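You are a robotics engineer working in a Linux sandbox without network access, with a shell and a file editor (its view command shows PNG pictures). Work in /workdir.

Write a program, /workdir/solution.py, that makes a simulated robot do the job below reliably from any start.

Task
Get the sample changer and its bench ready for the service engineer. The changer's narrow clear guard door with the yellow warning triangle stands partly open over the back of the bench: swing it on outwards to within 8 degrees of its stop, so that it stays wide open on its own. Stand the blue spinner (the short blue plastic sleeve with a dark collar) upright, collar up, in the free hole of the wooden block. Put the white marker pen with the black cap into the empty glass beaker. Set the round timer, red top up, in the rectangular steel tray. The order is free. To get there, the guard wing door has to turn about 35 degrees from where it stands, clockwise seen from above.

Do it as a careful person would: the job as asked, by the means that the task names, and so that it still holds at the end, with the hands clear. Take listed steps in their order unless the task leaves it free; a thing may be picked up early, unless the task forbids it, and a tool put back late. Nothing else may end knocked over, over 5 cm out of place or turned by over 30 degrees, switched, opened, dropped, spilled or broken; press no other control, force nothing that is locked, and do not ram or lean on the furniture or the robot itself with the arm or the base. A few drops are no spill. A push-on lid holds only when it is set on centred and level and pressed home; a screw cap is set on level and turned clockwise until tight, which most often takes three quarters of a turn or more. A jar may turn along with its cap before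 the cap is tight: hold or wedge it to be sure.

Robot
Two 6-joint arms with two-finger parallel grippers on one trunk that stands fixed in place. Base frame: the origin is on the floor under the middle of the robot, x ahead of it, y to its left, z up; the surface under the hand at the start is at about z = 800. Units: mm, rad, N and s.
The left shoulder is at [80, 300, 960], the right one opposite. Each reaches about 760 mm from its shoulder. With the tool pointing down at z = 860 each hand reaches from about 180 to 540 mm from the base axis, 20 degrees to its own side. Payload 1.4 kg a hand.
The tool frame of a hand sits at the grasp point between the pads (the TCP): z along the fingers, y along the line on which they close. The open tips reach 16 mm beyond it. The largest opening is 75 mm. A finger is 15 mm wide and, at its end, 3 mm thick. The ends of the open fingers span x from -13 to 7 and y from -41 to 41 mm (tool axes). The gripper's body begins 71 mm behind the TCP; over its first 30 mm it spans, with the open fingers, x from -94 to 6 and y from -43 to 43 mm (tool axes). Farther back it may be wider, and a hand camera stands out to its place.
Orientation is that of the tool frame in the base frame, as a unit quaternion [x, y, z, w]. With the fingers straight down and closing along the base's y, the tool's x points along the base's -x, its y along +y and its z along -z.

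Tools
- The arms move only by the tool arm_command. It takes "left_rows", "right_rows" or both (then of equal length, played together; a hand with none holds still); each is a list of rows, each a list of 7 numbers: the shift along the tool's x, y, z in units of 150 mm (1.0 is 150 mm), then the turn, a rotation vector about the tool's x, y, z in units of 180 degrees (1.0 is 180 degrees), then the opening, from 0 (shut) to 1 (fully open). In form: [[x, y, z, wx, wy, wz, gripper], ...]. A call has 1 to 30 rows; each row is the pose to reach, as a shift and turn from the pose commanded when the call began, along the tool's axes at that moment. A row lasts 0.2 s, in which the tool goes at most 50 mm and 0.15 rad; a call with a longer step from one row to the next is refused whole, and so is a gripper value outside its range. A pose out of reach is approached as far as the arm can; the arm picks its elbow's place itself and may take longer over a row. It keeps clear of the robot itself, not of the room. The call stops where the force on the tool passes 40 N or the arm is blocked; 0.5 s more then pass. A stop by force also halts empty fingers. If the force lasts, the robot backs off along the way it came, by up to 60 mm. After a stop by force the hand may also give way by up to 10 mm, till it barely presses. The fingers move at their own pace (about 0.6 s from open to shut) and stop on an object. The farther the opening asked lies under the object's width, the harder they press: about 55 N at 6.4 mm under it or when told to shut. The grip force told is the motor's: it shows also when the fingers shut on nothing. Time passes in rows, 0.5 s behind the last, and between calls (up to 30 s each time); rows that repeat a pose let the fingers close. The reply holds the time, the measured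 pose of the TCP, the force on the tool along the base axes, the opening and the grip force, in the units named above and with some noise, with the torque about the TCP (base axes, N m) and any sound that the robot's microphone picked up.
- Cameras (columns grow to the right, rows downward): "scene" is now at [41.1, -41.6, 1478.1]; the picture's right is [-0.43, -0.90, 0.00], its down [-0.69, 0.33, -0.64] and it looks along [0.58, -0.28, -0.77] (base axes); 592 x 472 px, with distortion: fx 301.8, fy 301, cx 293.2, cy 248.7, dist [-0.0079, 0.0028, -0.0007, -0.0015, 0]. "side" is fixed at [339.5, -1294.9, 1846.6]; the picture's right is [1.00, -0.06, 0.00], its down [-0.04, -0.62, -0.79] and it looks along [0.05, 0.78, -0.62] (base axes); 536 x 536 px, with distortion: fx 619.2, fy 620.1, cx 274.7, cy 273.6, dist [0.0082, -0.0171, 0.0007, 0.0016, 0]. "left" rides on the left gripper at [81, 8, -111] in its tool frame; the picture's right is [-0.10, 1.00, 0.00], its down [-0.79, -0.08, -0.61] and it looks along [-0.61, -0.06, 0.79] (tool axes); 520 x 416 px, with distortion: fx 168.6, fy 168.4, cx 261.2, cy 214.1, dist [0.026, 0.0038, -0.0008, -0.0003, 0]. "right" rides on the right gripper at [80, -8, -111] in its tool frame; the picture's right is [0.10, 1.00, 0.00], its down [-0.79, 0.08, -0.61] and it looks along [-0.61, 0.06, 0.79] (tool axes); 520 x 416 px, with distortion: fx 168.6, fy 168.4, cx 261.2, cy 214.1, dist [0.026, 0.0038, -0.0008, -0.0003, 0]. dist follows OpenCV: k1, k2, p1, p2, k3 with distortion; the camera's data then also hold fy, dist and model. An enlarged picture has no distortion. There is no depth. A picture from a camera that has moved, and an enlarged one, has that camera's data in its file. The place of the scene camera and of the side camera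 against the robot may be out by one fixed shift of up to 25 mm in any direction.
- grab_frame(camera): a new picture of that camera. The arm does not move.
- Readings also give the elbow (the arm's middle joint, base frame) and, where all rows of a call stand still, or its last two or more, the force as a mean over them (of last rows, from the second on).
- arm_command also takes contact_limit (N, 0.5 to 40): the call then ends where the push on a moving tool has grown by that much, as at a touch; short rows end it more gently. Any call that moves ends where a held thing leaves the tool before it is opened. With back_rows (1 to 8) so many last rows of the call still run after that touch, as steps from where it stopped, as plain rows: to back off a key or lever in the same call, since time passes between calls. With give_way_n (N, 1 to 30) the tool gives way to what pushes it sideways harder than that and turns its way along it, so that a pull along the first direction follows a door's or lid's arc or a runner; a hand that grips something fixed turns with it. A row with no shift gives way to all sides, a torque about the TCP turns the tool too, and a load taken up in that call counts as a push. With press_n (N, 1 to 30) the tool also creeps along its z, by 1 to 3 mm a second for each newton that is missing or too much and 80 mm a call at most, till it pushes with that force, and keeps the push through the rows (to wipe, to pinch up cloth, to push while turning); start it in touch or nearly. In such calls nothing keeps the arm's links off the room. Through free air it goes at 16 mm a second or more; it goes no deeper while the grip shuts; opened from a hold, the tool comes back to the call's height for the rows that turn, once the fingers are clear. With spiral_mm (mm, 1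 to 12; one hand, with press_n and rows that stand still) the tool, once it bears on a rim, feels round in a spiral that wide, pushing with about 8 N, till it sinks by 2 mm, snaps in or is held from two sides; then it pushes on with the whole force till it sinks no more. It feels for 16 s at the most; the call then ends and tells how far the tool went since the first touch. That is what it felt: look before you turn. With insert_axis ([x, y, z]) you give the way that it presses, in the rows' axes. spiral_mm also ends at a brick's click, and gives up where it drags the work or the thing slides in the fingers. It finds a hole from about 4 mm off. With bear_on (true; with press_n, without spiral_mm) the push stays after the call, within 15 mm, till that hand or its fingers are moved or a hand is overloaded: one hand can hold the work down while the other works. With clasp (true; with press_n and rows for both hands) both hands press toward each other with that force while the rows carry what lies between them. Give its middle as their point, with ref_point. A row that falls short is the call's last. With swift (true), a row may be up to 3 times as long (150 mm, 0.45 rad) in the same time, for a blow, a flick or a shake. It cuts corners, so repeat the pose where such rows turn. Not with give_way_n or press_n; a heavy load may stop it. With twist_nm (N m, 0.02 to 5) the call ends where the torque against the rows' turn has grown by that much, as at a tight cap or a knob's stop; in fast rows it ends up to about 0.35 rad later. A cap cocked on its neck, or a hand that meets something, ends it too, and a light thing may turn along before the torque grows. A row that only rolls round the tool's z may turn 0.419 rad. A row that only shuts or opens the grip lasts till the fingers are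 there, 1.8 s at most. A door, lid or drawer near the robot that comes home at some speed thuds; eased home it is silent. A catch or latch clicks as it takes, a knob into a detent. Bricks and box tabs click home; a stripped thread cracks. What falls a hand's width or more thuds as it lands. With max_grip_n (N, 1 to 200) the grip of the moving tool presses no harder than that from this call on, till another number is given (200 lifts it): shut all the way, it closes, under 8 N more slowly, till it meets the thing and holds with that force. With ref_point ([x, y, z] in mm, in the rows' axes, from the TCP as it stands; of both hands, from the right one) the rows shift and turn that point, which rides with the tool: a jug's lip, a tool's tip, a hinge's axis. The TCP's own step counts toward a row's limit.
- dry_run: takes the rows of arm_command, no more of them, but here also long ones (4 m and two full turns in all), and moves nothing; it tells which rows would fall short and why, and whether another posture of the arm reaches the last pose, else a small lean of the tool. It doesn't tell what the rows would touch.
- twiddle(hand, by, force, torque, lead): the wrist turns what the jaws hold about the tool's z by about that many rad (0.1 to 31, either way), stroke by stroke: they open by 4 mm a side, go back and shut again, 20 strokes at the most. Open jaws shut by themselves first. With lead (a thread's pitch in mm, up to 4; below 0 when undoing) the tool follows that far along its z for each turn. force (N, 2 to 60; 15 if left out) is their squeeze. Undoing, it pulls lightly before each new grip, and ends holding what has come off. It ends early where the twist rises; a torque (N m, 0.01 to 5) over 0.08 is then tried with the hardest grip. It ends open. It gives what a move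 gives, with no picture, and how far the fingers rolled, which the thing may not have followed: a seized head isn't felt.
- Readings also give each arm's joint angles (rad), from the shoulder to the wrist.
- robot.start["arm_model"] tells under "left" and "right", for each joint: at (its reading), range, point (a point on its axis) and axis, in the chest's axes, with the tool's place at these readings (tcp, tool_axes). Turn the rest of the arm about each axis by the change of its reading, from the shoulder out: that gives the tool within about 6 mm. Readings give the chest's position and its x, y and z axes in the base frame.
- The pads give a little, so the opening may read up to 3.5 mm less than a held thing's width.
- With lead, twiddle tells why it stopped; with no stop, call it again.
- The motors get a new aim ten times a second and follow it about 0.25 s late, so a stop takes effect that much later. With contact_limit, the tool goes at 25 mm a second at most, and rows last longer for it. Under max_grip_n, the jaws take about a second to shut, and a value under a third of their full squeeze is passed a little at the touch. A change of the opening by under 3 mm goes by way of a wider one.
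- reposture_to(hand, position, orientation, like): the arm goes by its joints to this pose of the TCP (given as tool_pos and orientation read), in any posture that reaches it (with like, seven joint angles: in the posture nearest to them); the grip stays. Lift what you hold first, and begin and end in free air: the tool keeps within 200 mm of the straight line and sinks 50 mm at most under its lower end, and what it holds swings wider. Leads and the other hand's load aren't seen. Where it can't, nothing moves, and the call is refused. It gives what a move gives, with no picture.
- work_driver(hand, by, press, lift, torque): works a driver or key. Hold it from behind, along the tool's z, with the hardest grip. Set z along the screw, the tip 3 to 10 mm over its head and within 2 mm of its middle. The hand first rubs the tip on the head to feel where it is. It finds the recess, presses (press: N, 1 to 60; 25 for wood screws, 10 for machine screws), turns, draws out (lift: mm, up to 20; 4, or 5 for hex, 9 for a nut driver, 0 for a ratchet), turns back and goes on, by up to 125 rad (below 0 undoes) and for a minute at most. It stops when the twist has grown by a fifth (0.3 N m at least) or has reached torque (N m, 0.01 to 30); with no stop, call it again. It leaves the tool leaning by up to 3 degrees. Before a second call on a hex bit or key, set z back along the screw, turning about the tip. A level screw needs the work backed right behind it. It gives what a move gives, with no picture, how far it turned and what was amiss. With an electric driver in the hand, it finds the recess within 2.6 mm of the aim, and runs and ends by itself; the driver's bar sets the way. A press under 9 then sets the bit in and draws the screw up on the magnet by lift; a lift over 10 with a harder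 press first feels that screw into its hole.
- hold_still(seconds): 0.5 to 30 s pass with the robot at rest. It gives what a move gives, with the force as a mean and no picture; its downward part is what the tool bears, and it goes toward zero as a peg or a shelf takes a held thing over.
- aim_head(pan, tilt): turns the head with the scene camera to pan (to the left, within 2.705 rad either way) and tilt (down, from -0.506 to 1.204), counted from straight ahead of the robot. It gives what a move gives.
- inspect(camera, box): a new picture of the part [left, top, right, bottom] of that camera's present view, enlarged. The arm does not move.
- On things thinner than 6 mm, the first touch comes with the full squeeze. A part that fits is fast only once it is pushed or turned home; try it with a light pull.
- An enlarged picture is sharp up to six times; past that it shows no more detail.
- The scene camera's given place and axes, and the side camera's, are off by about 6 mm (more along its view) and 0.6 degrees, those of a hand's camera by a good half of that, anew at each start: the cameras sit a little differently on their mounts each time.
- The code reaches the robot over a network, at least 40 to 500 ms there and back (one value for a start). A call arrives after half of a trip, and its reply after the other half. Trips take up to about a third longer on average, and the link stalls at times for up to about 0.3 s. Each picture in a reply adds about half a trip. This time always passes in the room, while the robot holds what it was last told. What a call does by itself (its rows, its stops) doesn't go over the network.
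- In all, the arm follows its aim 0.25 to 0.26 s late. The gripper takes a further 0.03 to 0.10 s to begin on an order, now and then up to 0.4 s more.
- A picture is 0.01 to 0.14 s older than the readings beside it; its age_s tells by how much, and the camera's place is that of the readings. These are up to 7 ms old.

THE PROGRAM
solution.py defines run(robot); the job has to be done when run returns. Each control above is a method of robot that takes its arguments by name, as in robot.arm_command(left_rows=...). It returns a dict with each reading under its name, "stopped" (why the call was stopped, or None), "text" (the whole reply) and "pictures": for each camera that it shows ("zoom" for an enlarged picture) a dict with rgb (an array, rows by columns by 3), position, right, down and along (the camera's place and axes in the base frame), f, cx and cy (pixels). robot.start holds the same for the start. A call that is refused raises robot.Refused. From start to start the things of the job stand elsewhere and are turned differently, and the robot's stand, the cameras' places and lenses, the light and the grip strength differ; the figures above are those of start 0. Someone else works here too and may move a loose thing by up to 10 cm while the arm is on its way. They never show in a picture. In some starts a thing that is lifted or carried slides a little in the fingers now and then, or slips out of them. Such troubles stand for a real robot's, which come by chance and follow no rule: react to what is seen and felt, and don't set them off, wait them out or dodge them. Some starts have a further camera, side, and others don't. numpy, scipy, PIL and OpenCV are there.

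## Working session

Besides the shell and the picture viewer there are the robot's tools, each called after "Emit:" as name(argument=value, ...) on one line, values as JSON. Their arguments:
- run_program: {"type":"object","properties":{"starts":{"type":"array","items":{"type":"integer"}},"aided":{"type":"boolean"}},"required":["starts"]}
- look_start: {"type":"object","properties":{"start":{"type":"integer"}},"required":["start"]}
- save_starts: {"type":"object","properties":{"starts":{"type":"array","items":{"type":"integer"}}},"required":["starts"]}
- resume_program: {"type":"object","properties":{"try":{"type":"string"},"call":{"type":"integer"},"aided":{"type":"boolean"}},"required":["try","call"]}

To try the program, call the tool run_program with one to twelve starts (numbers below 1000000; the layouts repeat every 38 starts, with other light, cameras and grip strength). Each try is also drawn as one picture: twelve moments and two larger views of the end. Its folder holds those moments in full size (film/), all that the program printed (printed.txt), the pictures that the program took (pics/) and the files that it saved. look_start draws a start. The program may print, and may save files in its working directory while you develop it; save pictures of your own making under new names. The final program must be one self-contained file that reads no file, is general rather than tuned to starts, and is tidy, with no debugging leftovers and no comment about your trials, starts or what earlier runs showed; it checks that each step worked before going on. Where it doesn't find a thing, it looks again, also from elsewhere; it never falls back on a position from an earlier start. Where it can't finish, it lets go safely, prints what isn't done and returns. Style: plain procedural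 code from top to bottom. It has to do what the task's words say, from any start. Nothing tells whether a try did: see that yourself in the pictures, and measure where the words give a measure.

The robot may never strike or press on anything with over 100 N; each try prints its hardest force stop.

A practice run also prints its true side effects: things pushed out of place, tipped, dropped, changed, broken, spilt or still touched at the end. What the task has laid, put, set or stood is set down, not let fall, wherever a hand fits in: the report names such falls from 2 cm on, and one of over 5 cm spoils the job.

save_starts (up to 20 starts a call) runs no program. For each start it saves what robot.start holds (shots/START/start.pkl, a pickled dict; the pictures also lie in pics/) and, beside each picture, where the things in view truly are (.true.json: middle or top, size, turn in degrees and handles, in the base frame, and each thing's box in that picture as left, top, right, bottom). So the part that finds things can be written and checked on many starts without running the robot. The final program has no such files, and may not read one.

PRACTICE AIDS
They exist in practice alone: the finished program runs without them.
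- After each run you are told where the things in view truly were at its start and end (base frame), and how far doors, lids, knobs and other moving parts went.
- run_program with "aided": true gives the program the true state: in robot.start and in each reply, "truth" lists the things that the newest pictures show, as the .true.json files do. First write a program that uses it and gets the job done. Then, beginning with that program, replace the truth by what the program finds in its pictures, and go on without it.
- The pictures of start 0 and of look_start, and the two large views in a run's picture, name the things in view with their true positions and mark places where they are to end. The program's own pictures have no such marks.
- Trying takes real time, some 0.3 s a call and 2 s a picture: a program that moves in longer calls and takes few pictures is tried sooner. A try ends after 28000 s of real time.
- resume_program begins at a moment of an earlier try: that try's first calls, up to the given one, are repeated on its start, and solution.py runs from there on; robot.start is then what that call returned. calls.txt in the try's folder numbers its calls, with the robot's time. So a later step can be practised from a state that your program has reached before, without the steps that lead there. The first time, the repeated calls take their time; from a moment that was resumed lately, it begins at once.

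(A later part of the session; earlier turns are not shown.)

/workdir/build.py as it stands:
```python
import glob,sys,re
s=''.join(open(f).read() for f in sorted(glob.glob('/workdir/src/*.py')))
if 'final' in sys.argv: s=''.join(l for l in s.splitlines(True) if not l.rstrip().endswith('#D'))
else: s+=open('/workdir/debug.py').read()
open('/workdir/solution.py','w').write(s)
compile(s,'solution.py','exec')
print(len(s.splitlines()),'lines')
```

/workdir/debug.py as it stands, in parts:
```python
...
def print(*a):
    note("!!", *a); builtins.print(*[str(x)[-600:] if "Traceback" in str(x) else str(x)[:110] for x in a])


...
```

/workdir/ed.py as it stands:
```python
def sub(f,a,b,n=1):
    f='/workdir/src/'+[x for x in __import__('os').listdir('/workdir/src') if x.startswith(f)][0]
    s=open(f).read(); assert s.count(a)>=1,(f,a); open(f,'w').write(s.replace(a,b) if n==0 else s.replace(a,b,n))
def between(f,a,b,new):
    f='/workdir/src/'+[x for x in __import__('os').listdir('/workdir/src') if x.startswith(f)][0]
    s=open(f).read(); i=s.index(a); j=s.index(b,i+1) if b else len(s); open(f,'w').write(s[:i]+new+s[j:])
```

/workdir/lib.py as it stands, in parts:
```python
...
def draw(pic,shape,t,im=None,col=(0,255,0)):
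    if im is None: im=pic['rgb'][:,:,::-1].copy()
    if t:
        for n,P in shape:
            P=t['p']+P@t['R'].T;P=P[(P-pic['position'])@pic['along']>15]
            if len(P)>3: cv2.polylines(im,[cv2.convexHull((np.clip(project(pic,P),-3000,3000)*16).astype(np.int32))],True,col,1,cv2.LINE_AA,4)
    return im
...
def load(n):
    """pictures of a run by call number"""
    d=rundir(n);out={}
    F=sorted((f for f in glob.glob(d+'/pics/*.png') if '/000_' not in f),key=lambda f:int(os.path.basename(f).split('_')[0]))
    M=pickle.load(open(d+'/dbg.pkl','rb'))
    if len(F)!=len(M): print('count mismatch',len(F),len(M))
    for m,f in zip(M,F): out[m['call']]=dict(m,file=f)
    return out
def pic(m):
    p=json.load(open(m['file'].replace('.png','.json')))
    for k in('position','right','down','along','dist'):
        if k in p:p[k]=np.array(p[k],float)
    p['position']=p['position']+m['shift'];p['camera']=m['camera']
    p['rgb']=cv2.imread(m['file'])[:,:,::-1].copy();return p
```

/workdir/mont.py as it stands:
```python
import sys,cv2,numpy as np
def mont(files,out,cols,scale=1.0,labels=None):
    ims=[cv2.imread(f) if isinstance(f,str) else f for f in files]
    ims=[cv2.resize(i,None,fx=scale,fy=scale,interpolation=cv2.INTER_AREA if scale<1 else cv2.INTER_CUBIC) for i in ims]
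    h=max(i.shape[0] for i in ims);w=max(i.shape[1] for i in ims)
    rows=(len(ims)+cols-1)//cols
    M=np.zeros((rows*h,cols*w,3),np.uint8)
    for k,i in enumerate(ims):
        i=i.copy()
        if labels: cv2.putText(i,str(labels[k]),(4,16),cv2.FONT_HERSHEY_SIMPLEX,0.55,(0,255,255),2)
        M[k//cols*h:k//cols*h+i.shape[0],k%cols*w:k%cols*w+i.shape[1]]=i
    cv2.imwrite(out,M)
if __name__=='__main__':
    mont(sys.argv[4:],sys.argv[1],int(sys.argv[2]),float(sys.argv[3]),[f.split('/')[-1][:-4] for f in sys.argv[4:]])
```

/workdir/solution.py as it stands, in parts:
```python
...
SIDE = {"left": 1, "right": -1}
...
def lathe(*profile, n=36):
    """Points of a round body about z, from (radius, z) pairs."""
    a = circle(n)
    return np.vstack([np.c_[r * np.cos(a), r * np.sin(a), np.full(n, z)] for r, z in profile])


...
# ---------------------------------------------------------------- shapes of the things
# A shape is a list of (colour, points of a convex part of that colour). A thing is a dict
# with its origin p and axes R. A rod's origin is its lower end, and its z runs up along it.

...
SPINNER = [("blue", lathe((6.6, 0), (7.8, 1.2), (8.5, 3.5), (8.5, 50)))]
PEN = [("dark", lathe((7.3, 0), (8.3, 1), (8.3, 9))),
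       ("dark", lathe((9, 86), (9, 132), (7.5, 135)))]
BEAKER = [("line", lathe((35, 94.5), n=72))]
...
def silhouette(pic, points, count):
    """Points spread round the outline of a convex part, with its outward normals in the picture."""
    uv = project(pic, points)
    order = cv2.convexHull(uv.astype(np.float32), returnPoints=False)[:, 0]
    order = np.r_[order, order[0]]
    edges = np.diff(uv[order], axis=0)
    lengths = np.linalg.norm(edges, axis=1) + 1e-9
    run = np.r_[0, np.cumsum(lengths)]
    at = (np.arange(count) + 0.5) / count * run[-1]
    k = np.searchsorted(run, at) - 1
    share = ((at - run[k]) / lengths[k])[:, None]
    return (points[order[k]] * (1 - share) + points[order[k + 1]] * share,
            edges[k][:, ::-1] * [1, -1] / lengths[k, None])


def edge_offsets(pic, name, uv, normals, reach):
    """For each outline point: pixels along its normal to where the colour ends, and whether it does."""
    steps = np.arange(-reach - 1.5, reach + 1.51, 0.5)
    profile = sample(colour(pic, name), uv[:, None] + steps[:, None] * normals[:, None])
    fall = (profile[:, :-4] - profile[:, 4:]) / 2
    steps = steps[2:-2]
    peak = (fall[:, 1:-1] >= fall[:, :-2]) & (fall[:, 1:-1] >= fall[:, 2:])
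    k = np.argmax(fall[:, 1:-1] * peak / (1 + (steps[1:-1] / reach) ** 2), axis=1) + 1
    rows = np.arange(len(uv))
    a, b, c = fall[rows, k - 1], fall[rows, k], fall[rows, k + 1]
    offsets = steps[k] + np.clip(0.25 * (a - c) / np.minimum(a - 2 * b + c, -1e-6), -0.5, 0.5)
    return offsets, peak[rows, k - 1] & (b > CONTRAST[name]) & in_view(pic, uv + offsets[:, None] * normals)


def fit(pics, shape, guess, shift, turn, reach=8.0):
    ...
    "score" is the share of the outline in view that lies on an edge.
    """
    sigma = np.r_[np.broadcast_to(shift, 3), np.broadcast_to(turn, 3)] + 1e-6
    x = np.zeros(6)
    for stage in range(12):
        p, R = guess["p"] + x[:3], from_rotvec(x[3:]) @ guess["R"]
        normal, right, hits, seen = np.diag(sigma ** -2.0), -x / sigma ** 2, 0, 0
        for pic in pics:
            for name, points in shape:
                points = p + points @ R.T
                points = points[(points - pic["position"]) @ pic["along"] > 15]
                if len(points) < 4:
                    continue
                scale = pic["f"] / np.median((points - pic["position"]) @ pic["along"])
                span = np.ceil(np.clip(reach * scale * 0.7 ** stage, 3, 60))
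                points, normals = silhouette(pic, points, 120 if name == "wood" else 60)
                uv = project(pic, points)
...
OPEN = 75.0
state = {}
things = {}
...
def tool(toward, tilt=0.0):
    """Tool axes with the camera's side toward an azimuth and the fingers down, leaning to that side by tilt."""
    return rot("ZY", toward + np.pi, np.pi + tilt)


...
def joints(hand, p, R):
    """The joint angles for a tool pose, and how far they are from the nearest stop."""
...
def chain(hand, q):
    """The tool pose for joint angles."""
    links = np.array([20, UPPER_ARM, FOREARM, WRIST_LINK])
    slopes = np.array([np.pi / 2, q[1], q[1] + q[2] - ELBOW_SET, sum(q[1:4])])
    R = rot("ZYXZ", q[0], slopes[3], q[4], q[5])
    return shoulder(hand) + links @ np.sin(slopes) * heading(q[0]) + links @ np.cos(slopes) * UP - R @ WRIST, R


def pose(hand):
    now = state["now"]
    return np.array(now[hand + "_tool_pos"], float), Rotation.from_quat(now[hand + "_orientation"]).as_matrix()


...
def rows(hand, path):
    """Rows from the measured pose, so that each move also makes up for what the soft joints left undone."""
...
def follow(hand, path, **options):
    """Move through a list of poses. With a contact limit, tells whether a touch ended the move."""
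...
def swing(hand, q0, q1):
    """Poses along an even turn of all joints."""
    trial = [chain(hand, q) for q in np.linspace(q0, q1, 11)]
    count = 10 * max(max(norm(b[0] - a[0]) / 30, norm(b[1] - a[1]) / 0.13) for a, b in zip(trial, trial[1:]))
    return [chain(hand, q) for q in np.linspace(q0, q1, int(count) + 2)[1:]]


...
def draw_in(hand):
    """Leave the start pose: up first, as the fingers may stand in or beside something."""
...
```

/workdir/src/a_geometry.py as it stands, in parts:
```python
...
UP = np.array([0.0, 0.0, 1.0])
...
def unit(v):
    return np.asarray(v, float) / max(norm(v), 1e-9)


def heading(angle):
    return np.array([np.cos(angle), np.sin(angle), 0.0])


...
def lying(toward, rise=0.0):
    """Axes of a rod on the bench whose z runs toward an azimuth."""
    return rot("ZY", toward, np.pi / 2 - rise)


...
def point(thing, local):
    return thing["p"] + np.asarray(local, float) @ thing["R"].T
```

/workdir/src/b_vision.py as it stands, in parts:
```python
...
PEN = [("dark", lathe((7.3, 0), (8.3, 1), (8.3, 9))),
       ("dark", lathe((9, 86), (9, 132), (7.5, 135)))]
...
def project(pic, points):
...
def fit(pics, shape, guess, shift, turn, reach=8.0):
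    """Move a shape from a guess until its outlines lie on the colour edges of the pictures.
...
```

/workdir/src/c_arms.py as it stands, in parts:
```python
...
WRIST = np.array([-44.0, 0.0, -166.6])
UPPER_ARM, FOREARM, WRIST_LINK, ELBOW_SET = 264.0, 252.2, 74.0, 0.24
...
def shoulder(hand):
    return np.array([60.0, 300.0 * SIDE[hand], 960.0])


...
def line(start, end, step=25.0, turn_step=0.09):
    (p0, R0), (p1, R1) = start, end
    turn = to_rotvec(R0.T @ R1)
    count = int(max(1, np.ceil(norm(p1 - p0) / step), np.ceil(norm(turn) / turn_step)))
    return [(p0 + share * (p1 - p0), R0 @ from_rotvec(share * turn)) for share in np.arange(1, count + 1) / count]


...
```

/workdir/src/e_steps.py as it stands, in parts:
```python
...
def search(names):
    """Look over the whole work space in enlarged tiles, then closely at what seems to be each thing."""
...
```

View /workdir/v/m.png

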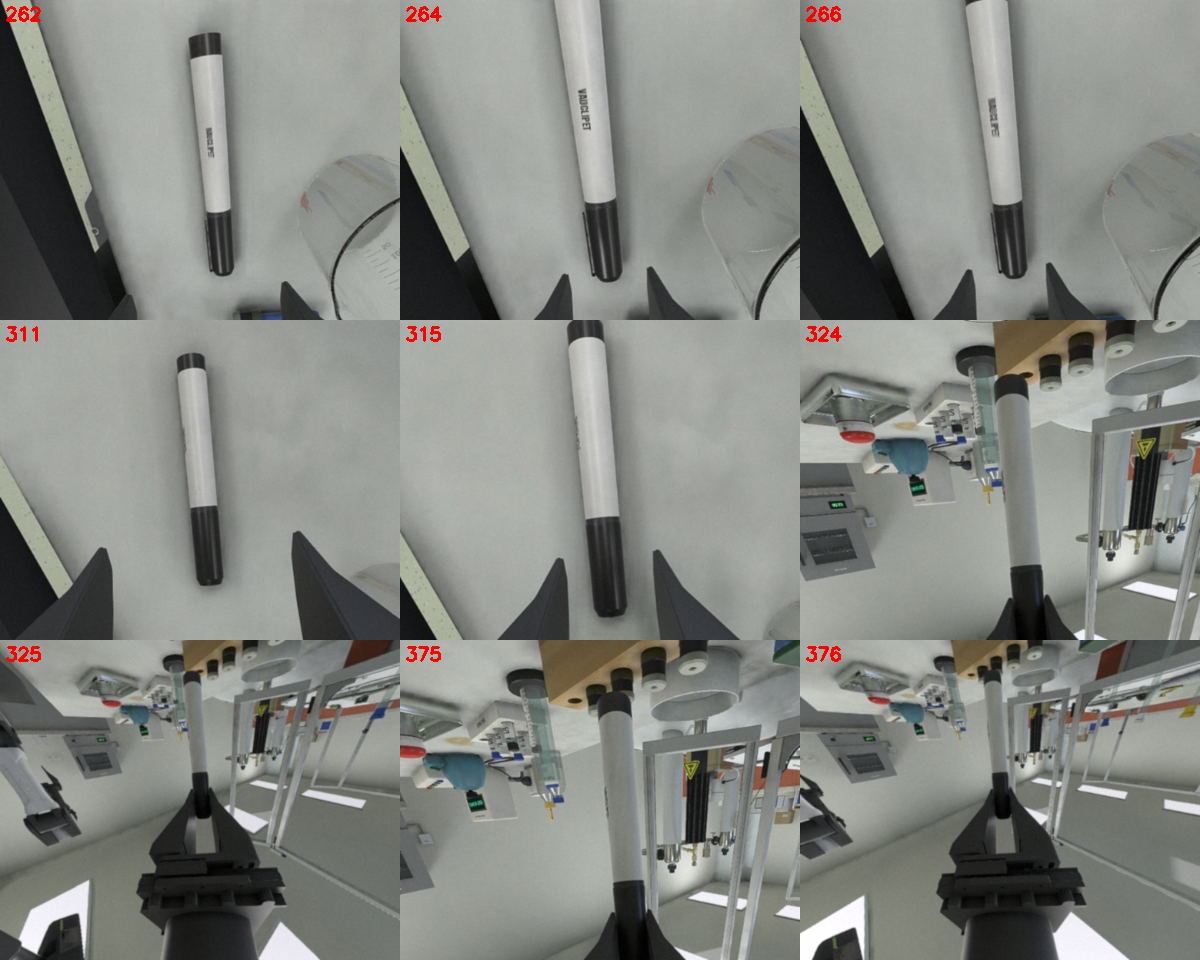

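```bash
cd /workdir; python3 - <<'E'
from lib import *
D=load(12)
ims=[]
for k,g in ((262,([275.6,332.2,812.2],-90)),(311,([326.8,431.6,820],-112.5)),(315,([321.5,432.4,819.4],-112.2))):
    p=pic(D[k]);t=fit([p],PEN,{'p':np.array(g[0]),'R':lying(np.radians(g[1]))},8,(0.03,0.03,0.1));print(t['p'],t['score'],p['rgb'].shape)
    # unwrap on the plane through the axis facing the camera
    ax=t['R'][:,2];ac=unit(np.cross(ax,p['position']-t['p']))
    S,A=np.meshgrid(np.arange(-10,145,0.125),np.arange(-16,16,0.125))
    uv=project(p,t['p']+S[...,None]*ax+A[...,None]*ac).astype(np.float32)
    im=cv2.remap(draw(p,[],t),uv,None,cv2.INTER_CUBIC);im=(255*(im/255.)**0.7).astype(np.uint8)
    for n,P in PEN:
        q=project(p,point(t,P));h=cv2.convexHull(q.astype(np.float32))[:,0]
        # back to plane
        nrm=np.cross(ax,ac);d=((h[:,0]-p['cx'])/p['f'])[:,None]*p['right']+((h[:,1]-p['cy'])/p['f'])[:,None]*p['down']+p['along']
        X=p['position']+d*(((t['p']-p['position'])@nrm)/(d@nrm))[:,None]-t['p']
        cv2.polylines(im,[np.c_[(X@ax+10)*8,(X@ac+16)*8].astype(np.int32)],True,(0,255,0),1)
    for s in range(0,140,10): cv2.putText(im,str(s),((s+10)*8,12),0,0.4,(0,0,255),1);cv2.line(im,((s+10)*8,0),((s+10)*8,30),(0,0,255))
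    ims.append(im)
cv2.imwrite('v/m.png',np.vstack(ims))
E
grep -h -A12 '"marker pen"' shots/4/pics/*scene*.true.json | head -0; python3 -c "
import json,glob
for t in json.load(open(glob.glob('/workdir/shots/4/pics/*scene*.true.json')[0])):
    if t['name'] in('marker pen','spare spinner','lab beaker','free spinner block hole'): print(t)
" 2>&1 | cut -c1-400
```

```text
[275.6 332.2 812.5] 0.55 (417, 520, 3)
[326.8 431.6 819.9] 0.775 (417, 520, 3)
[321.4 432.1 819.5] 0.7358490566037735 (417, 520, 3)
Traceback (most recent call last):
  File "<string>", line 4, in <module>
    if t['name'] in('marker pen','spare spinner','lab beaker','free spinner block hole'): print(t)
       ~^^^^^^^^
TypeError: string indices must be integers, not 'str'
```

View /workdir/v/m.png

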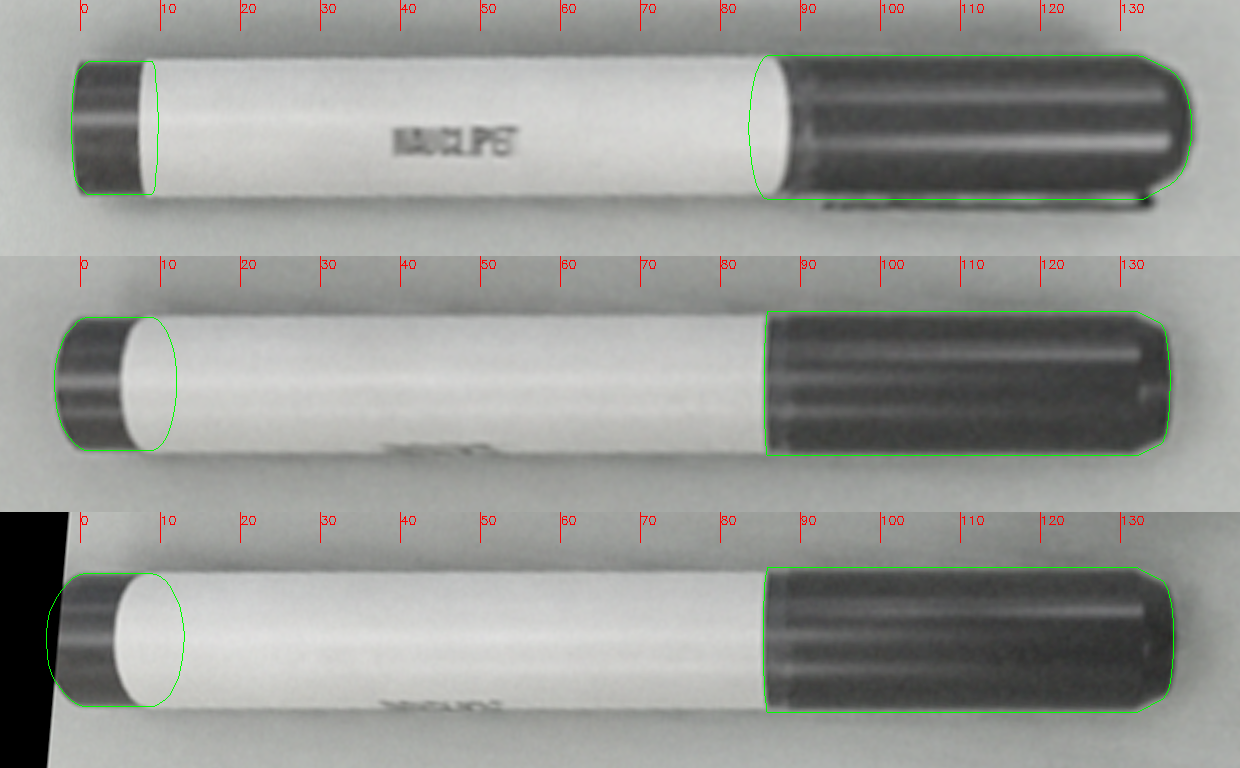

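```bash
cd /workdir; python3 - <<'E'
from ed import *
sub('b','''PEN = [("dark", lathe((7.3, 0), (8.3, 1), (8.3, 9))),
       ("dark", lathe((9, 86), (9, 132), (7.5, 135)))]''','''PEN = [("dark", lathe((7.3, 0), (8.3, 1), (8.3, 9)), 9),
       ("dark", lathe((8.8, 86), (8.8, 132), (7.3, 135)), 86)]''')
sub('b','''# A shape is a list of (colour, points of a convex part of that colour). A thing is a dict
# with its origin p and axes R. A rod's origin is its lower end, and its z runs up along it.''','''# A shape is a list of (colour, points of a convex part of that colour), with a height added where
# the part joins another as thick. A thing is a dict with its origin p and axes R.
# A rod's origin is its lower end, and its z runs up along it.''')
sub('b','''def edge_offsets''','''def near_side(pic, points, normals, centre, axis):
    """Where two parts of a rod join, the edge that shows is the near half of the joint, not the far one."""
    eye = unit(np.cross(axis, np.cross(pic["position"] - centre, axis)))
    hidden = (np.abs((points - centre) @ axis) < 0.01) & ((points - centre) @ eye < 0)
    along = unit(project(pic, centre + axis) - project(pic, centre))
    return (points - 2 * np.outer(hidden * ((points - centre) @ eye), eye),
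            np.where(hidden[:, None], 2 * np.outer(normals @ along, along) - normals, normals))


def edge_offsets''')
sub('b','''            for name, points in shape:''','''            for name, points, *joint in shape:''')
sub('b','''                uv = project(pic, points)
                offsets, good''','''                if joint:
                    points, normals = near_side(pic, points, normals, p + joint[0] * R[:, 2], R[:, 2])
                uv = project(pic, points)
                offsets, good''')
E
sed -i 's/for n,P in shape:/for n,P,*_ in shape:/' lib.py
python3 - <<'E'
from lib import *
D=load(12)
for ks,g in (((262,264,266),([275.6,332.2,812.2],-90)),((283,285,287),([270.5,334.3,815.1],-91)),((311,313,315),([326.8,431.6,820],-112.5))):
  t={'p':np.array(g[0]),'R':lying(np.radians(g[1]))}
  for k in ks:
    p=pic(D[k]);t=fit([p],PEN,t,8,(0.03,0.03,0.1));print(k,t['p'],point(t,[0,0,118]),t['R'][:,2]*57.3,t['score'])
E
python3 t17.py pen | tail -12
cp solution.py /tmp/s.py; python3 build.py; cat >> solution.py <<'E'

def run(robot):
    things.clear(); state.clear()
    state.update({"robot": robot, "now": robot.start, "grip": dict.fromkeys(SIDE, OPEN), "view": {}, "shift": {"scene": np.zeros(3)}})
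    for hand in SIDE: draw_in(hand)
    rng=np.random.default_rng(1); out=[]; hand="right"
    follow(hand,swing(hand,joints(hand,*pose(hand))[0],joints(hand,np.array([400,-300,1000.]),tool(0,0.3))[0]))
    q0=joints(hand,*pose(hand))[0]
    while len(out)<700:
        p=np.array([rng.uniform(120,340),rng.uniform(-450,330),rng.choice([820,rng.uniform(820,1100)])])
        R=tool(rng.uniform(-np.pi,np.pi),rng.choice([0,0.3,-0.3,0.52,0.52,-0.8,-1.05]))
        q,m=joints(hand,p,R)
        if m<0.03: continue
        Q=[q0+(q-q0)*s for s in np.r_[np.linspace(0.1,0.6,6),np.linspace(0.6,1,25)[1:]]]
        try: t=robot.dry_run(**rows(hand,[chain(hand,x) for x in Q]))["text"]
        except robot.Refused as e: continue
        out.append((Q,t))
    pickle.dump(out,open("probe.pkl","wb"))
E
```

```text
262 [275.6 332.2 812.6] [276.  214.2 812.9] [  0.2 -57.3   0.2] 0.8083333333333333
264 [272.1 330.1 808.5] [272.6 212.1 810.5] [  0.3 -57.3   1. ] 0.6666666666666666
266 [272.3 332.5 813.6] [272.9 214.5 813.5] [  0.3 -57.3  -0.1] 0.7222222222222222
283 [270.5 332.2 814.1] [267.7 214.2 813.7] [ -1.3 -57.3  -0.2] 0.97
285 [267.2 331.7 809.5] [265.  213.7 810.9] [ -1.1 -57.3   0.7] 0.6666666666666666
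287 [265.6 329.9 807.6] [263.1 212.  810.6] [ -1.2 -57.3   1.5] 0.6666666666666666
311 [326.8 431.6 820.3] [281.8 322.6 816.5] [-21.9 -52.9  -1.9] 0.9583333333333334
313 [323.  431.8 820.1] [278.4 322.6 815.5] [-21.7 -53.   -2.2] 0.9583333333333334
315 [321.4 432.1 820.2] [277.  322.9 815. ] [-21.6 -53.   -2.5] 0.9615384615384616
15 pen  |  0.97  2.2 |   -       |   -       |  0.73  1.9 0.5s
18 pen  |  0.95  1.2 |   -       |   -       |  0.68  1.4 0.5s
20 pen  |  0.82  1.8 |   -       |   -       |  0.76  1.7 0.4s
25 pen  |  0.91  2.6 |   -       |   -       |  0.63  2.2 0.5s
31 pen  |  0.84  3.9 |   -       |   -       |  0.78  3.8 0.4s
34 pen  |  0.89  3.7 |   -       |   -       |  0.70  3.2 0.3s
t4 pen  |  0.89  1.9 |   -       |   -       |  0.80  1.8 0.4s
t9 pen  |  0.87  2.5 |   -       |   -       |  0.74  2.2 0.4s
1340 lines
```

Emit:
run_program(starts=[4], aided=true)

```text
start 4: the program crashed; ended at 27 s after 10 calls; force stops 0; side effects: none; picture: runs/013_start4/film.png
truly, at the start (base frame, mm): guard wing door middle [761.0, 92.0, 1194.0], turned to 65.0 degrees (shut 0.0, open 100.0); spare spinner middle [313.0, 151.0, 811.0], turned -90.0 degrees; free spinner block hole top [520.0, 60.0, 806.0], turned -90.0 degrees; marker pen middle [270.0, 270.0, 809.0], turned -90.0 degrees; lab beaker middle [360.0, 240.0, 847.0], turned 45.0 degrees; kitchen timer middle [374.0, 32.0, 817.0], turned -16.0 degrees; parts tray middle [352.0, -257.0, 812.0], turned 74.0 degrees; vial cap middle [535.0, -278.0, 861.0], turned -90.0 degrees; sample vial middle [535.0, -278.0, 834.0], turned -90.0 degrees; vial cap middle [535.0, -232.0, 861.0], turned -90.0 degrees; sample vial middle [535.0, -232.0, 834.0], turned -90.0 degrees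; vial cap middle [535.0, -186.0, 861.0], turned -90.0 degrees; vial rack middle [560.0, -255.0, 812.0], turned -90.0 degrees; sample vial middle [535.0, -186.0, 834.0], turned -90.0 degrees; vial cap middle [585.0, -278.0, 861.0], turned -90.0 degrees; sample vial middle [585.0, -278.0, 834.0], turned -90.0 degrees
truly, at the end (base frame, mm): guard wing door middle [761.0, 92.0, 1194.0], turned to 65.0 degrees (shut 0.0, open 100.0); spare spinner middle [313.0, 151.0, 811.0], turned -90.0 degrees; free spinner block hole top [520.0, 60.0, 806.0], turned -90.0 degrees; marker pen middle [270.0, 270.0, 809.0], turned -90.0 degrees; lab beaker middle [360.0, 240.0, 847.0], turned 45.0 degrees; kitchen timer middle [374.0, 32.0, 817.0], turned -16.0 degrees; parts tray middle [352.0, -257.0, 812.0], turned 74.0 degrees; mixer switch middle [490.0, -665.0, 835.0], turned to -12.0 degrees (shut -12.0, open 12.0); rubber mixer cup middle [570.0, -665.0, 904.0], slid to -0.0 (shut 0.0, open 4.0); vortex mixer middle [551.0, -665.0, 846.0], turned -90.0 degrees; vial cap middle [535.0, -278.0, 861.0], turned -90.0 degrees; sample vial middle [535.0, -278.0, 834.0], turned -90.0 degrees; vial cap middle [535.0, -232.0, 861.0], turned -90.0 degrees; vial cap middle [585.0, -278.0, 861.0], turned -90.0 degrees; sample vial middle [535.0, -232.0, 834.0], turned -90.0 degrees; sample vial middle [585.0, -278.0, 834.0], turned -90.0 degrees
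truly, parts that move: guard wing door turns from 0 (shut) to 100 (open) degrees: 65 at the start, 65 to 65 on the way, 65 at the end; mixer switch turns from -12 (shut) to 12 (open) degrees: -12 at the start, -12 to -12 on the way, -12 at the end; rubber mixer cup slides from 0 (shut) to 4 (open) mm: -0 at the start, -0 to -0 on the way, -0 at the end
Traceback (most recent call last):
  File "solution.py", line 1347, in run
    follow(hand,swing(hand,joints(hand,*pose(hand))[0],joints(hand,np.array([400,-300,1000.]),tool(0,0.3))[0]))
    ~~~~~~^^^^^^^^^^^^^^^^^^^^^^^^^^^^^^^^^^^^^^^^^^^^^^^^^^^^^^^^^^^^^^^^^^^^^^^^^^^^^^^^^^^^^^^^^^^^^^^^^^^^^
  File "solution.py", line 553, in follow
    raise Trouble("the arm fell short")
<run_path>.Trouble: the arm fell short
```

```bash
cd /workdir; sed -i 's/joints(hand,np.array(\[400,-300,1000.\]),tool(0,0.3))\[0\]/np.array([0,0.2,1.5,1.0,0,0])/' solution.py; tail -12 solution.py | head -3; python3 -c "
from lib import *
print(chain('right',np.array([0,0.2,1.5,1.0,0,0]))[0], joints('right',np.array([400,-300,1000.]),tool(0,0.3)))"
```

```text
    follow(hand,swing(hand,joints(hand,*pose(hand))[0],np.array([0,0.2,1.5,1.0,0,0])))
    q0=joints(hand,*pose(hand))[0]
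    while len(out)<700:
[ 446.2 -300.  1010.3] (array([ 0. , -0.2,  2. ,  1. ,  0. , -3.1]), np.float64(-1.0915926535897933))
```

Emit:
run_program(starts=[4], aided=true)

```text
start 4: the program ran to its end; ended at 229 s after 709 calls; force stops 0; side effects: none; picture: runs/014_start4/film.png
truly, at the start (base frame, mm): guard wing door middle [761.0, 92.0, 1194.0], turned to 65.0 degrees (shut 0.0, open 100.0); spare spinner middle [313.0, 151.0, 811.0], turned -90.0 degrees; free spinner block hole top [520.0, 60.0, 806.0], turned -90.0 degrees; marker pen middle [270.0, 270.0, 809.0], turned -90.0 degrees; lab beaker middle [360.0, 240.0, 847.0], turned 45.0 degrees; kitchen timer middle [374.0, 32.0, 817.0], turned -16.0 degrees; parts tray middle [352.0, -257.0, 812.0], turned 74.0 degrees; vial cap middle [535.0, -278.0, 861.0], turned -90.0 degrees; sample vial middle [535.0, -278.0, 834.0], turned -90.0 degrees; vial cap middle [535.0, -232.0, 861.0], turned -90.0 degrees; sample vial middle [535.0, -232.0, 834.0], turned -90.0 degrees; vial cap middle [535.0, -186.0, 861.0], turned -90.0 degrees; vial rack middle [560.0, -255.0, 812.0], turned -90.0 degrees; sample vial middle [535.0, -186.0, 834.0], turned -90.0 degrees; vial cap middle [585.0, -278.0, 861.0], turned -90.0 degrees; sample vial middle [585.0, -278.0, 834.0], turned -90.0 degrees
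truly, at the end (base frame, mm): guard wing door middle [761.0, 92.0, 1194.0], turned to 65.0 degrees (shut 0.0, open 100.0); spare spinner middle [313.0, 151.0, 811.0], turned -90.0 degrees; free spinner block hole top [520.0, 60.0, 806.0], turned -90.0 degrees; marker pen middle [270.0, 270.0, 809.0], turned -90.0 degrees; lab beaker middle [360.0, 240.0, 847.0], turned 45.0 degrees; kitchen timer middle [374.0, 32.0, 817.0], turned -16.0 degrees; parts tray middle [352.0, -257.0, 812.0], turned 74.0 degrees; vial cap middle [535.0, -278.0, 861.0], turned -90.0 degrees; vial cap middle [535.0, -232.0, 861.0], turned -90.0 degrees; sample vial middle [535.0, -278.0, 834.0], turned -90.0 degrees; vial cap middle [585.0, -278.0, 861.0], turned -90.0 degrees; vial cap middle [535.0, -186.0, 861.0], turned -90.0 degrees; sample vial middle [535.0, -232.0, 834.0], turned -90.0 degrees; vial cap middle [585.0, -232.0, 861.0], turned -90.0 degrees; sample vial middle [585.0, -278.0, 834.0], turned -90.0 degrees; sample vial middle [535.0, -186.0, 834.0], turned -90.0 degrees
truly, parts that move: guard wing door turns from 0 (shut) to 100 (open) degrees: 65 at the start, 65 to 65 on the way, 65 at the end
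```

```bash
cd /workdir; cat > t19.py <<'E'
from lib import *
import re,collections
O=pickle.load(open('runs/014_start4/probe.pkl','rb'))
C=collections.Counter()
B=[];OK=[]
for Q,t in O:
    m=re.search(r'\(row (\d+): ([^;]*)',t)
    C[m.group(2) if m else 'ok']+=1
    if m and 'body' in m.group(2): k=int(m.group(1))-1;B.append((Q[max(k-1,0)],Q[k]));OK+=Q[:k]
    elif not m: OK+=Q
print(C)
def pts(q,hand='right'):
    p,R=chain(hand,q);w=p+R@WRIST
    sh=shoulder(hand)+20*heading(q[0]);el=sh+UPPER_ARM*(np.sin(q[1])*heading(q[0])+np.cos(q[1])*UP)
    a=q[1]+q[2]-ELBOW_SET;w0=el+FOREARM*(np.sin(a)*heading(q[0])+np.cos(a)*UP)
    return dict(el=el,w0=w0,w=w,cam=p+R@[81,0,-111],tcp=p)
if __name__=='__main__':
  for a,b in B[:45]:
    P=pts(b);print(*[f"{k}{v.round()}" for k,v in P.items()])
E
python3 t19.py
```

```text
Counter({'ok': 446, "the arm would meet the robot's body": 251, 'the arm would meet the other arm': 3})
el[ 124.  -93. 1136.] w0[ 197.  144. 1087.] w[ 203.  163. 1016.] cam[226.  63. 925.] tcp[202. 171. 843.]
el[  82. -246. 1221.] w0[ 161.  -58. 1074.] w[ 160.  -59. 1000.] cam[ 214. -183.  975.] tcp[ 221. -123.  851.]
el[ -18. -313. 1205.] w0[ 187. -279. 1063.] w[ 195. -278.  989.] cam[ 225. -410.  969.] tcp[ 226. -359.  841.]
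el[  77. -259. 1223.] w0[ 156.  -62. 1088.] w[ 158.  -57. 1014.] cam[ 270. -112.  957.] tcp[201. -66. 847.]
el[  92. -257. 1222.] w0[ 174. -147. 1011.] w[ 204. -106.  956.] cam[ 180. -115.  822.] tcp[ 317. -103.  826.]
el[  85. -343. 1222.] w0[ 166. -482. 1027.] w[ 167. -484.  953.] cam[ 278. -405.  962.] tcp[ 268. -426.  826.]
el[ 116. -157. 1187.] w0[ 182.   11. 1011.] w[198.  52. 951.] cam[179.  46. 816.] tcp[315.  63. 826.]
el[ 116. -210. 1210.] w0[ 228.  -32. 1071.] w[ 216.  -50. 1001.] cam[ 180. -182.  989.] tcp[ 198. -145.  858.]
el[ 112. -165. 1193.] w0[ 189.   37. 1063.] w[188.  32. 989.] cam[270. -74. 964.] tcp[246. -26. 838.]
el[ 124. -157. 1186.] w0[ 218.   51. 1080.] w[ 219.   54. 1006.] cam[107.   2. 946.] tcp[182.  42. 838.]
el[ 128. -123. 1163.] w0[ 209.   90. 1057.] w[204.  76. 984.] cam[212. -59. 960.] tcp[212.  -6. 833.]
el[  63. -184. 1206.] w0[  68.   43. 1095.] w[  68.   42. 1021.] cam[ 204.   37. 1005.] tcp[159.  39. 875.]
el[  34. -289. 1220.] w0[ 175. -348. 1019.] w[ 224. -369.  968.] cam[ 182. -347.  839.] tcp[ 303. -410.  820.]
el[  80. -318. 1224.] w0[ 194. -417. 1022.] w[ 195. -418.  948.] cam[ 279. -310.  959.] tcp[ 272. -328.  823.]
el[ 118.  -95. 1140.] w0[174. 101. 992.] w[191. 162. 953.] cam[184. 145. 818.] tcp[237. 272. 829.]
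el[  23. -327. 1216.] w0[ 200. -200. 1088.] w[ 204. -197. 1014.] cam[ 243. -295.  927.] tcp[ 204. -194.  842.]
el[ 130.  -95. 1136.] w0[ 206.  125. 1038.] w[221. 169. 980.] cam[234. 121. 853.] tcp[194. 250. 831.]
el[  72. -325. 1224.] w0[ 149. -486. 1046.] w[ 146. -479.  973.] cam[ 101. -502.  846.] tcp[ 217. -433.  823.]
el[ 118. -157. 1187.] w0[ 203.   51. 1073.] w[203.  53. 999.] cam[246. -63. 941.] tcp[220.  16. 832.]
el[ 124. -144. 1178.] w0[ 212.   68. 1072.] w[215.  77. 999.] cam[287.   2. 909.] tcp[211.  81. 826.]
el[  89. -239. 1220.] w0[ 179.  -50. 1079.] w[ 174.  -62. 1006.] cam[ 197. -196.  989.] tcp[ 208. -148.  861.]
el[ 128. -336. 1218.] w0[ 278. -415. 1031.] w[ 256. -403.  962.] cam[ 170. -297.  959.] tcp[ 195. -317.  825.]
el[-134. -293. 1115.] w0[ 106. -302. 1194.] w[ 151. -303. 1136.] cam[ 107. -275. 1009.] tcp[ 217. -354.  985.]
el[ 106. -221. 1214.] w0[ 196.  -69. 1034.] w[219. -30. 976.] cam[224. -80. 848.] tcp[206.  54. 826.]
el[  19. -335. 1214.] w0[ 177. -200. 1071.] w[ 172. -204.  997.] cam[ 132. -188.  867.] tcp[ 225. -288.  856.]
el[ 128.  -82. 1122.] w0[ 202.  155. 1080.] w[ 207.  171. 1008.] cam[250.  78. 918.] tcp[205. 178. 836.]
el[ 138.  -54. 1075.] w0[ 213.  185. 1052.] w[213. 184. 978.] cam[180. 179. 845.] tcp[313. 146. 843.]
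el[  99. -157. 1191.] w0[ 159.   61. 1079.] w[ 159.   64. 1005.] cam[281.  35. 950.] tcp[204.  60. 839.]
el[ 169. -220. 1197.] w0[ 316. -112. 1022.] w[ 290. -131.  955.] cam[ 159. -169.  963.] tcp[ 179. -161.  827.]
el[  59. -306. 1223.] w0[  80. -127. 1046.] w[  87.  -64. 1008.] cam[ 82. -78. 872.] tcp[131.  49. 886.]
el[  65. -287. 1224.] w0[ 129. -102. 1065.] w[135. -83. 994.] cam[ 259. -139.  981.] tcp[239. -86. 856.]
el[  92. -235. 1219.] w0[ 172.  -68. 1048.] w[193. -25. 991.] cam[154. -63. 866.] tcp[255.  26. 839.]
el[ 130. -173. 1193.] w0[ 234.   15. 1060.] w[227.   1. 988.] cam[ 186. -126.  960.] tcp[205. -74. 835.]
el[  34. -329. 1217.] w0[ 185. -162. 1104.] w[ 196. -150. 1031.] cam[ 203. -253.  942.] tcp[ 198. -143.  859.]
el[ -12. -293. 1207.] w0[ 206. -314. 1082.] w[ 209. -314. 1008.] cam[ 179. -435.  951.] tcp[ 205. -357.  841.]
el[ -69. -216. 1158.] w0[ 126. -343. 1060.] w[ 151. -359.  993.] cam[ 105. -381.  866.] tcp[ 223. -315.  843.]
el[  42. -336. 1217.] w0[ 134. -153. 1070.] w[ 125. -171.  999.] cam[ 199. -285. 1012.] tcp[ 191. -272.  876.]
el[ 135. -198. 1201.] w0[ 260.  -29. 1061.] w[254. -38. 988.] cam[120. -59. 965.] tcp[170. -45. 838.]
el[  78. -275. 1224.] w0[ 196. -108. 1077.] w[ 198. -105. 1003.] cam[ 213. -227.  943.] tcp[ 207. -143.  835.]
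el[  89. -262. 1222.] w0[ 211. -104. 1068.] w[ 206. -110.  995.] cam[ 306. -140.  905.] tcp[ 200. -109.  822.]
el[ 127. -259. 1217.] w0[ 270. -174. 1028.] w[ 267. -175.  954.] cam[172. -78. 962.] tcp[193. -86. 827.]
el[  78. -335. 1223.] w0[ 170. -518. 1076.] w[ 165. -508. 1003.] cam[ 191. -375.  987.] tcp[ 202. -423.  858.]
el[ 118. -205. 1208.] w0[ 238.   -9. 1104.] w[ 241.   -2. 1031.] cam[ 126.   68. 1009.] tcp[176.  54. 882.]
el[ 109. -324. 1222.] w0[ 241. -388. 1016.] w[ 222. -379.  945.] cam[ 205. -244.  957.] tcp[ 209. -260.  821.]
el[ 105. -211. 1212.] w0[ 197.  -27. 1066.] w[192. -39. 993.] cam[ 194. -174.  972.] tcp[ 210. -124.  845.]
```

```bash
cd /workdir; cat > t20.py <<'E'
from t19 import *
from scipy.optimize import differential_evolution,minimize
PB=[chain('right',b) for a,b in B];PA=[chain('right',a) for a,b in B]+[chain('right',q) for q in OK[::3]]
def arr(P): return np.array([p for p,R in P]),np.array([R for p,R in P])
PB,PA=arr(PB),arr(PA)
def dist(P,x):
    X0,Z0=x[:2];S=x[2:].reshape(-1,3)
    c=P[0][:,None]+np.einsum('nij,kj->nki',P[1],np.c_[S[:,0],0*S[:,0],S[:,1]])
    dx,dz=c[...,0]-X0,c[...,2]-Z0
    return (np.hypot(np.maximum(dx,0),np.maximum(dz,0))+np.minimum(np.maximum(dx,dz),0)-S[:,2]).min(1)
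def loss(x): return np.minimum(np.maximum(dist(PB,x)+0.5,0),10).sum()+np.minimum(np.maximum(0.5-dist(PA,x),0),30).sum()
r=differential_evolution(loss,[(100,220),(780,860)]+[(-70,-10),(-130,-30),(10,90)]+[(40,110),(-150,-80),(10,70)]+[(-30,10),(-30,20),(0,50)],seed=1,maxiter=250,popsize=12,tol=1e-4)
print(r.x,r.fun)
d=dist(PB,r.x);print((d>3).sum(),len(d),(dist(PA,r.x)<-2).sum(),len(PA[0]))
for k in np.where(d>3)[0][:20]: print(round(d[k]),*[f"{k}{v.round()}" for k,v in pts(B[k][1]).items()])
print(dist(arr([(np.array([278,161,849.]),tool(np.radians(2),.52))]),r.x))
E
python3 t20.py
```

```text
Counter({'ok': 446, "the arm would meet the robot's body": 251, 'the arm would meet the other arm': 3})
[ 179.5  853.8  -29.7  -48.8   43.6   41.  -136.8   13.7  -18.4    7.5   10.2] 1474.7372554427561
122 251 40 6608
5 el[ 124.  -93. 1136.] w0[ 197.  144. 1087.] w[ 203.  163. 1016.] cam[226.  63. 925.] tcp[202. 171. 843.]
3 el[  85. -343. 1222.] w0[ 166. -482. 1027.] w[ 167. -484.  953.] cam[ 278. -405.  962.] tcp[ 268. -426.  826.]
6 el[ 116. -210. 1210.] w0[ 228.  -32. 1071.] w[ 216.  -50. 1001.] cam[ 180. -182.  989.] tcp[ 198. -145.  858.]
3 el[ 112. -165. 1193.] w0[ 189.   37. 1063.] w[188.  32. 989.] cam[270. -74. 964.] tcp[246. -26. 838.]
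20 el[  34. -289. 1220.] w0[ 175. -348. 1019.] w[ 224. -369.  968.] cam[ 182. -347.  839.] tcp[ 303. -410.  820.]
18 el[  80. -318. 1224.] w0[ 194. -417. 1022.] w[ 195. -418.  948.] cam[ 279. -310.  959.] tcp[ 272. -328.  823.]
3 el[  23. -327. 1216.] w0[ 200. -200. 1088.] w[ 204. -197. 1014.] cam[ 243. -295.  927.] tcp[ 204. -194.  842.]
4 el[  89. -239. 1220.] w0[ 179.  -50. 1079.] w[ 174.  -62. 1006.] cam[ 197. -196.  989.] tcp[ 208. -148.  861.]
138 el[-134. -293. 1115.] w0[ 106. -302. 1194.] w[ 151. -303. 1136.] cam[ 107. -275. 1009.] tcp[ 217. -354.  985.]
25 el[  19. -335. 1214.] w0[ 177. -200. 1071.] w[ 172. -204.  997.] cam[ 132. -188.  867.] tcp[ 225. -288.  856.]
25 el[ 138.  -54. 1075.] w0[ 213.  185. 1052.] w[213. 184. 978.] cam[180. 179. 845.] tcp[313. 146. 843.]
34 el[  59. -306. 1223.] w0[  80. -127. 1046.] w[  87.  -64. 1008.] cam[ 82. -78. 872.] tcp[131.  49. 886.]
34 el[  92. -235. 1219.] w0[ 172.  -68. 1048.] w[193. -25. 991.] cam[154. -63. 866.] tcp[255.  26. 839.]
8 el[  34. -329. 1217.] w0[ 185. -162. 1104.] w[ 196. -150. 1031.] cam[ 203. -253.  942.] tcp[ 198. -143.  859.]
4 el[ -12. -293. 1207.] w0[ 206. -314. 1082.] w[ 209. -314. 1008.] cam[ 179. -435.  951.] tcp[ 205. -357.  841.]
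12 el[ -69. -216. 1158.] w0[ 126. -343. 1060.] w[ 151. -359.  993.] cam[ 105. -381.  866.] tcp[ 223. -315.  843.]
9 el[ 118. -205. 1208.] w0[ 238.   -9. 1104.] w[ 241.   -2. 1031.] cam[ 126.   68. 1009.] tcp[176.  54. 882.]
22 el[  75. -267. 1224.] w0[ 151.  -97. 1054.] w[167. -60. 992.] cam[119. -88. 867.] tcp[241. -31. 839.]
7 el[ 105. -182. 1201.] w0[ 187.   31. 1094.] w[ 189.   37. 1020.] cam[234. -76. 957.] tcp[209.   8. 851.]
7 el[  32. -378. 1203.] w0[ 112. -157. 1112.] w[ 113. -153. 1039.] cam[ 184. -263.  999.] tcp[ 168. -196.  881.]
[10.]
```

```bash
cd /workdir; cat > t20.py <<'E'
from t19 import *
from scipy.optimize import minimize,least_squares
BB=[(a,b) for a,b in B if pts(b)['el'][0]>-100]
def arr(Q): P=[chain('right',q) for q in Q];return np.array([p for p,R in P]),np.array([R for p,R in P])
PM=arr([(a+b)/2 for a,b in BB]);PA=arr(OK[::3])
def dist(P,x,all=False):
    X0,Z0=x[:2];S=x[2:].reshape(-1,3)
    c=P[0][:,None]+np.einsum('nij,kj->nki',P[1],np.c_[S[:,0],0*S[:,0],S[:,1]])
    dx,dz=c[...,0]-X0,c[...,2]-Z0
    d=(np.hypot(np.maximum(dx,0),np.maximum(dz,0))+np.minimum(np.maximum(dx,dz),0)-S[:,2])
    return d if all else d.min(1)
rng=np.random.default_rng(0);best=None
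for i in range(25):
    x0=np.array([150,800, -44,-70,65, 88,-128,55, -10,-10,35, -60,-30,40, -44,-150,50.])+rng.normal(0,14,17)
    r=least_squares(lambda x:np.r_[dist(PM,x),np.minimum(dist(PA,x),0)],x0,loss='soft_l1',f_scale=3)
    if best is None or r.cost<best.cost: best=r
x=best.x;print(x,best.cost);d=dist(PM,x);print(np.percentile(d,[1,5,25,50,75,95,99]),np.percentile(dist(PA,x),[0,0.1,1]),np.bincount(dist(PM,x,1).argmin(1)))
for k in np.where(abs(d)>9)[0][:20]: print(round(d[k]),*[f"{k}{v.round()}" for k,v in pts(BB[k][1]).items()])
print(dist((np.array([[278,161,849.]]),tool(np.radians(2),.52)[None]),x,1))
E
python3 t20.py
```

```text
Counter({'ok': 446, "the arm would meet the robot's body": 251, 'the arm would meet the other arm': 3})
[ 226.9  919.3  -38.8  -83.4   -4.7   86.6 -117.5  -53.1   -6.7   32.3  -56.5  -16.   -20.   -24.7  -33.1 -128.6   -0.6] 5886.46412641588
[-29.3 -12.4  -2.6   1.8   5.4  21.9  57.7] [-56.8 -24.1  -0.2] [ 79  38  22 102   7]
-12 el[  77. -259. 1223.] w0[ 156.  -62. 1088.] w[ 158.  -57. 1014.] cam[ 270. -112.  957.] tcp[201. -66. 847.]
-15 el[  85. -343. 1222.] w0[ 166. -482. 1027.] w[ 167. -484.  953.] cam[ 278. -405.  962.] tcp[ 268. -426.  826.]
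-18 el[  72. -325. 1224.] w0[ 149. -486. 1046.] w[ 146. -479.  973.] cam[ 101. -502.  846.] tcp[ 217. -433.  823.]
9 el[ 128. -336. 1218.] w0[ 278. -415. 1031.] w[ 256. -403.  962.] cam[ 170. -297.  959.] tcp[ 195. -317.  825.]
-10 el[  99. -157. 1191.] w0[ 159.   61. 1079.] w[ 159.   64. 1005.] cam[281.  35. 950.] tcp[204.  60. 839.]
10 el[ 127. -259. 1217.] w0[ 270. -174. 1028.] w[ 267. -175.  954.] cam[172. -78. 962.] tcp[193. -86. 827.]
-10 el[ 170. -157. 1170.] w0[ 295.    6. 1024.] w[282. -11. 954.] cam[146. -17. 962.] tcp[166. -11. 826.]
10 el[ -41. -394. 1172.] w0[ 142. -223. 1139.] w[ 148. -217. 1065.] cam[ 197. -330. 1004.] tcp[ 178. -245.  898.]
42 el[  48. -358. 1212.] w0[  97. -122. 1138.] w[  93. -145. 1068.] cam[ 157. -266. 1072.] tcp[ 151. -240.  937.]
12 el[ 179. -104. 1120.] w0[ 298.   91. 1012.] w[280.  61. 947.] cam[183. -34. 959.] tcp[195. -22. 822.]
34 el[  11. -191. 1184.] w0[ 113. -419. 1153.] w[ 112. -416. 1079.] cam[ 198. -312. 1056.] tcp[ 173. -358.  929.]
-11 el[ 106. -215. 1213.] w0[ 211.  -19. 1095.] w[ 213.  -16. 1021.] cam[ 90.   7. 964.] tcp[172.  -3. 854.]
32 el[ -12. -241. 1198.] w0[ 178. -397. 1144.] w[ 196. -411. 1073.] cam[ 126. -336.  982.] tcp[ 202. -417.  901.]
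11 el[  90. -248. 1221.] w0[ 193.  -69. 1076.] w[ 204.  -50. 1005.] cam[ 153. -138.  914.] tcp[209. -42. 833.]
-12 el[  50. -278. 1220.] w0[ 140. -477. 1094.] w[ 142. -481. 1020.] cam[ 211. -368.  983.] tcp[ 197. -435.  863.]
44 el[ -95. -348. 1151.] w0[ 146. -274. 1145.] w[ 157. -270. 1072.] cam[ 178. -405. 1066.] tcp[ 203. -367.  937.]
23 el[  -3. -303. 1211.] w0[ 238. -290. 1138.] w[ 241. -290. 1064.] cam[ 122. -320. 1004.] tcp[ 205. -300.  896.]
-19 el[   8. -271. 1212.] w0[ 198. -376. 1084.] w[ 202. -378. 1010.] cam[  80. -394.  950.] tcp[ 165. -387.  842.]
12 el[ 122.  -91. 1134.] w0[ 188.  135. 1042.] w[203. 184. 988.] cam[196. 133. 862.] tcp[213. 267. 838.]
-15 el[  72. -254. 1223.] w0[ 122.  -61. 1069.] w[120. -69. 995.] cam[ 53. -92. 878.] tcp[ 183. -113.  841.]
[[-12.6 153.9 117.8  51.9  25.5]]
```

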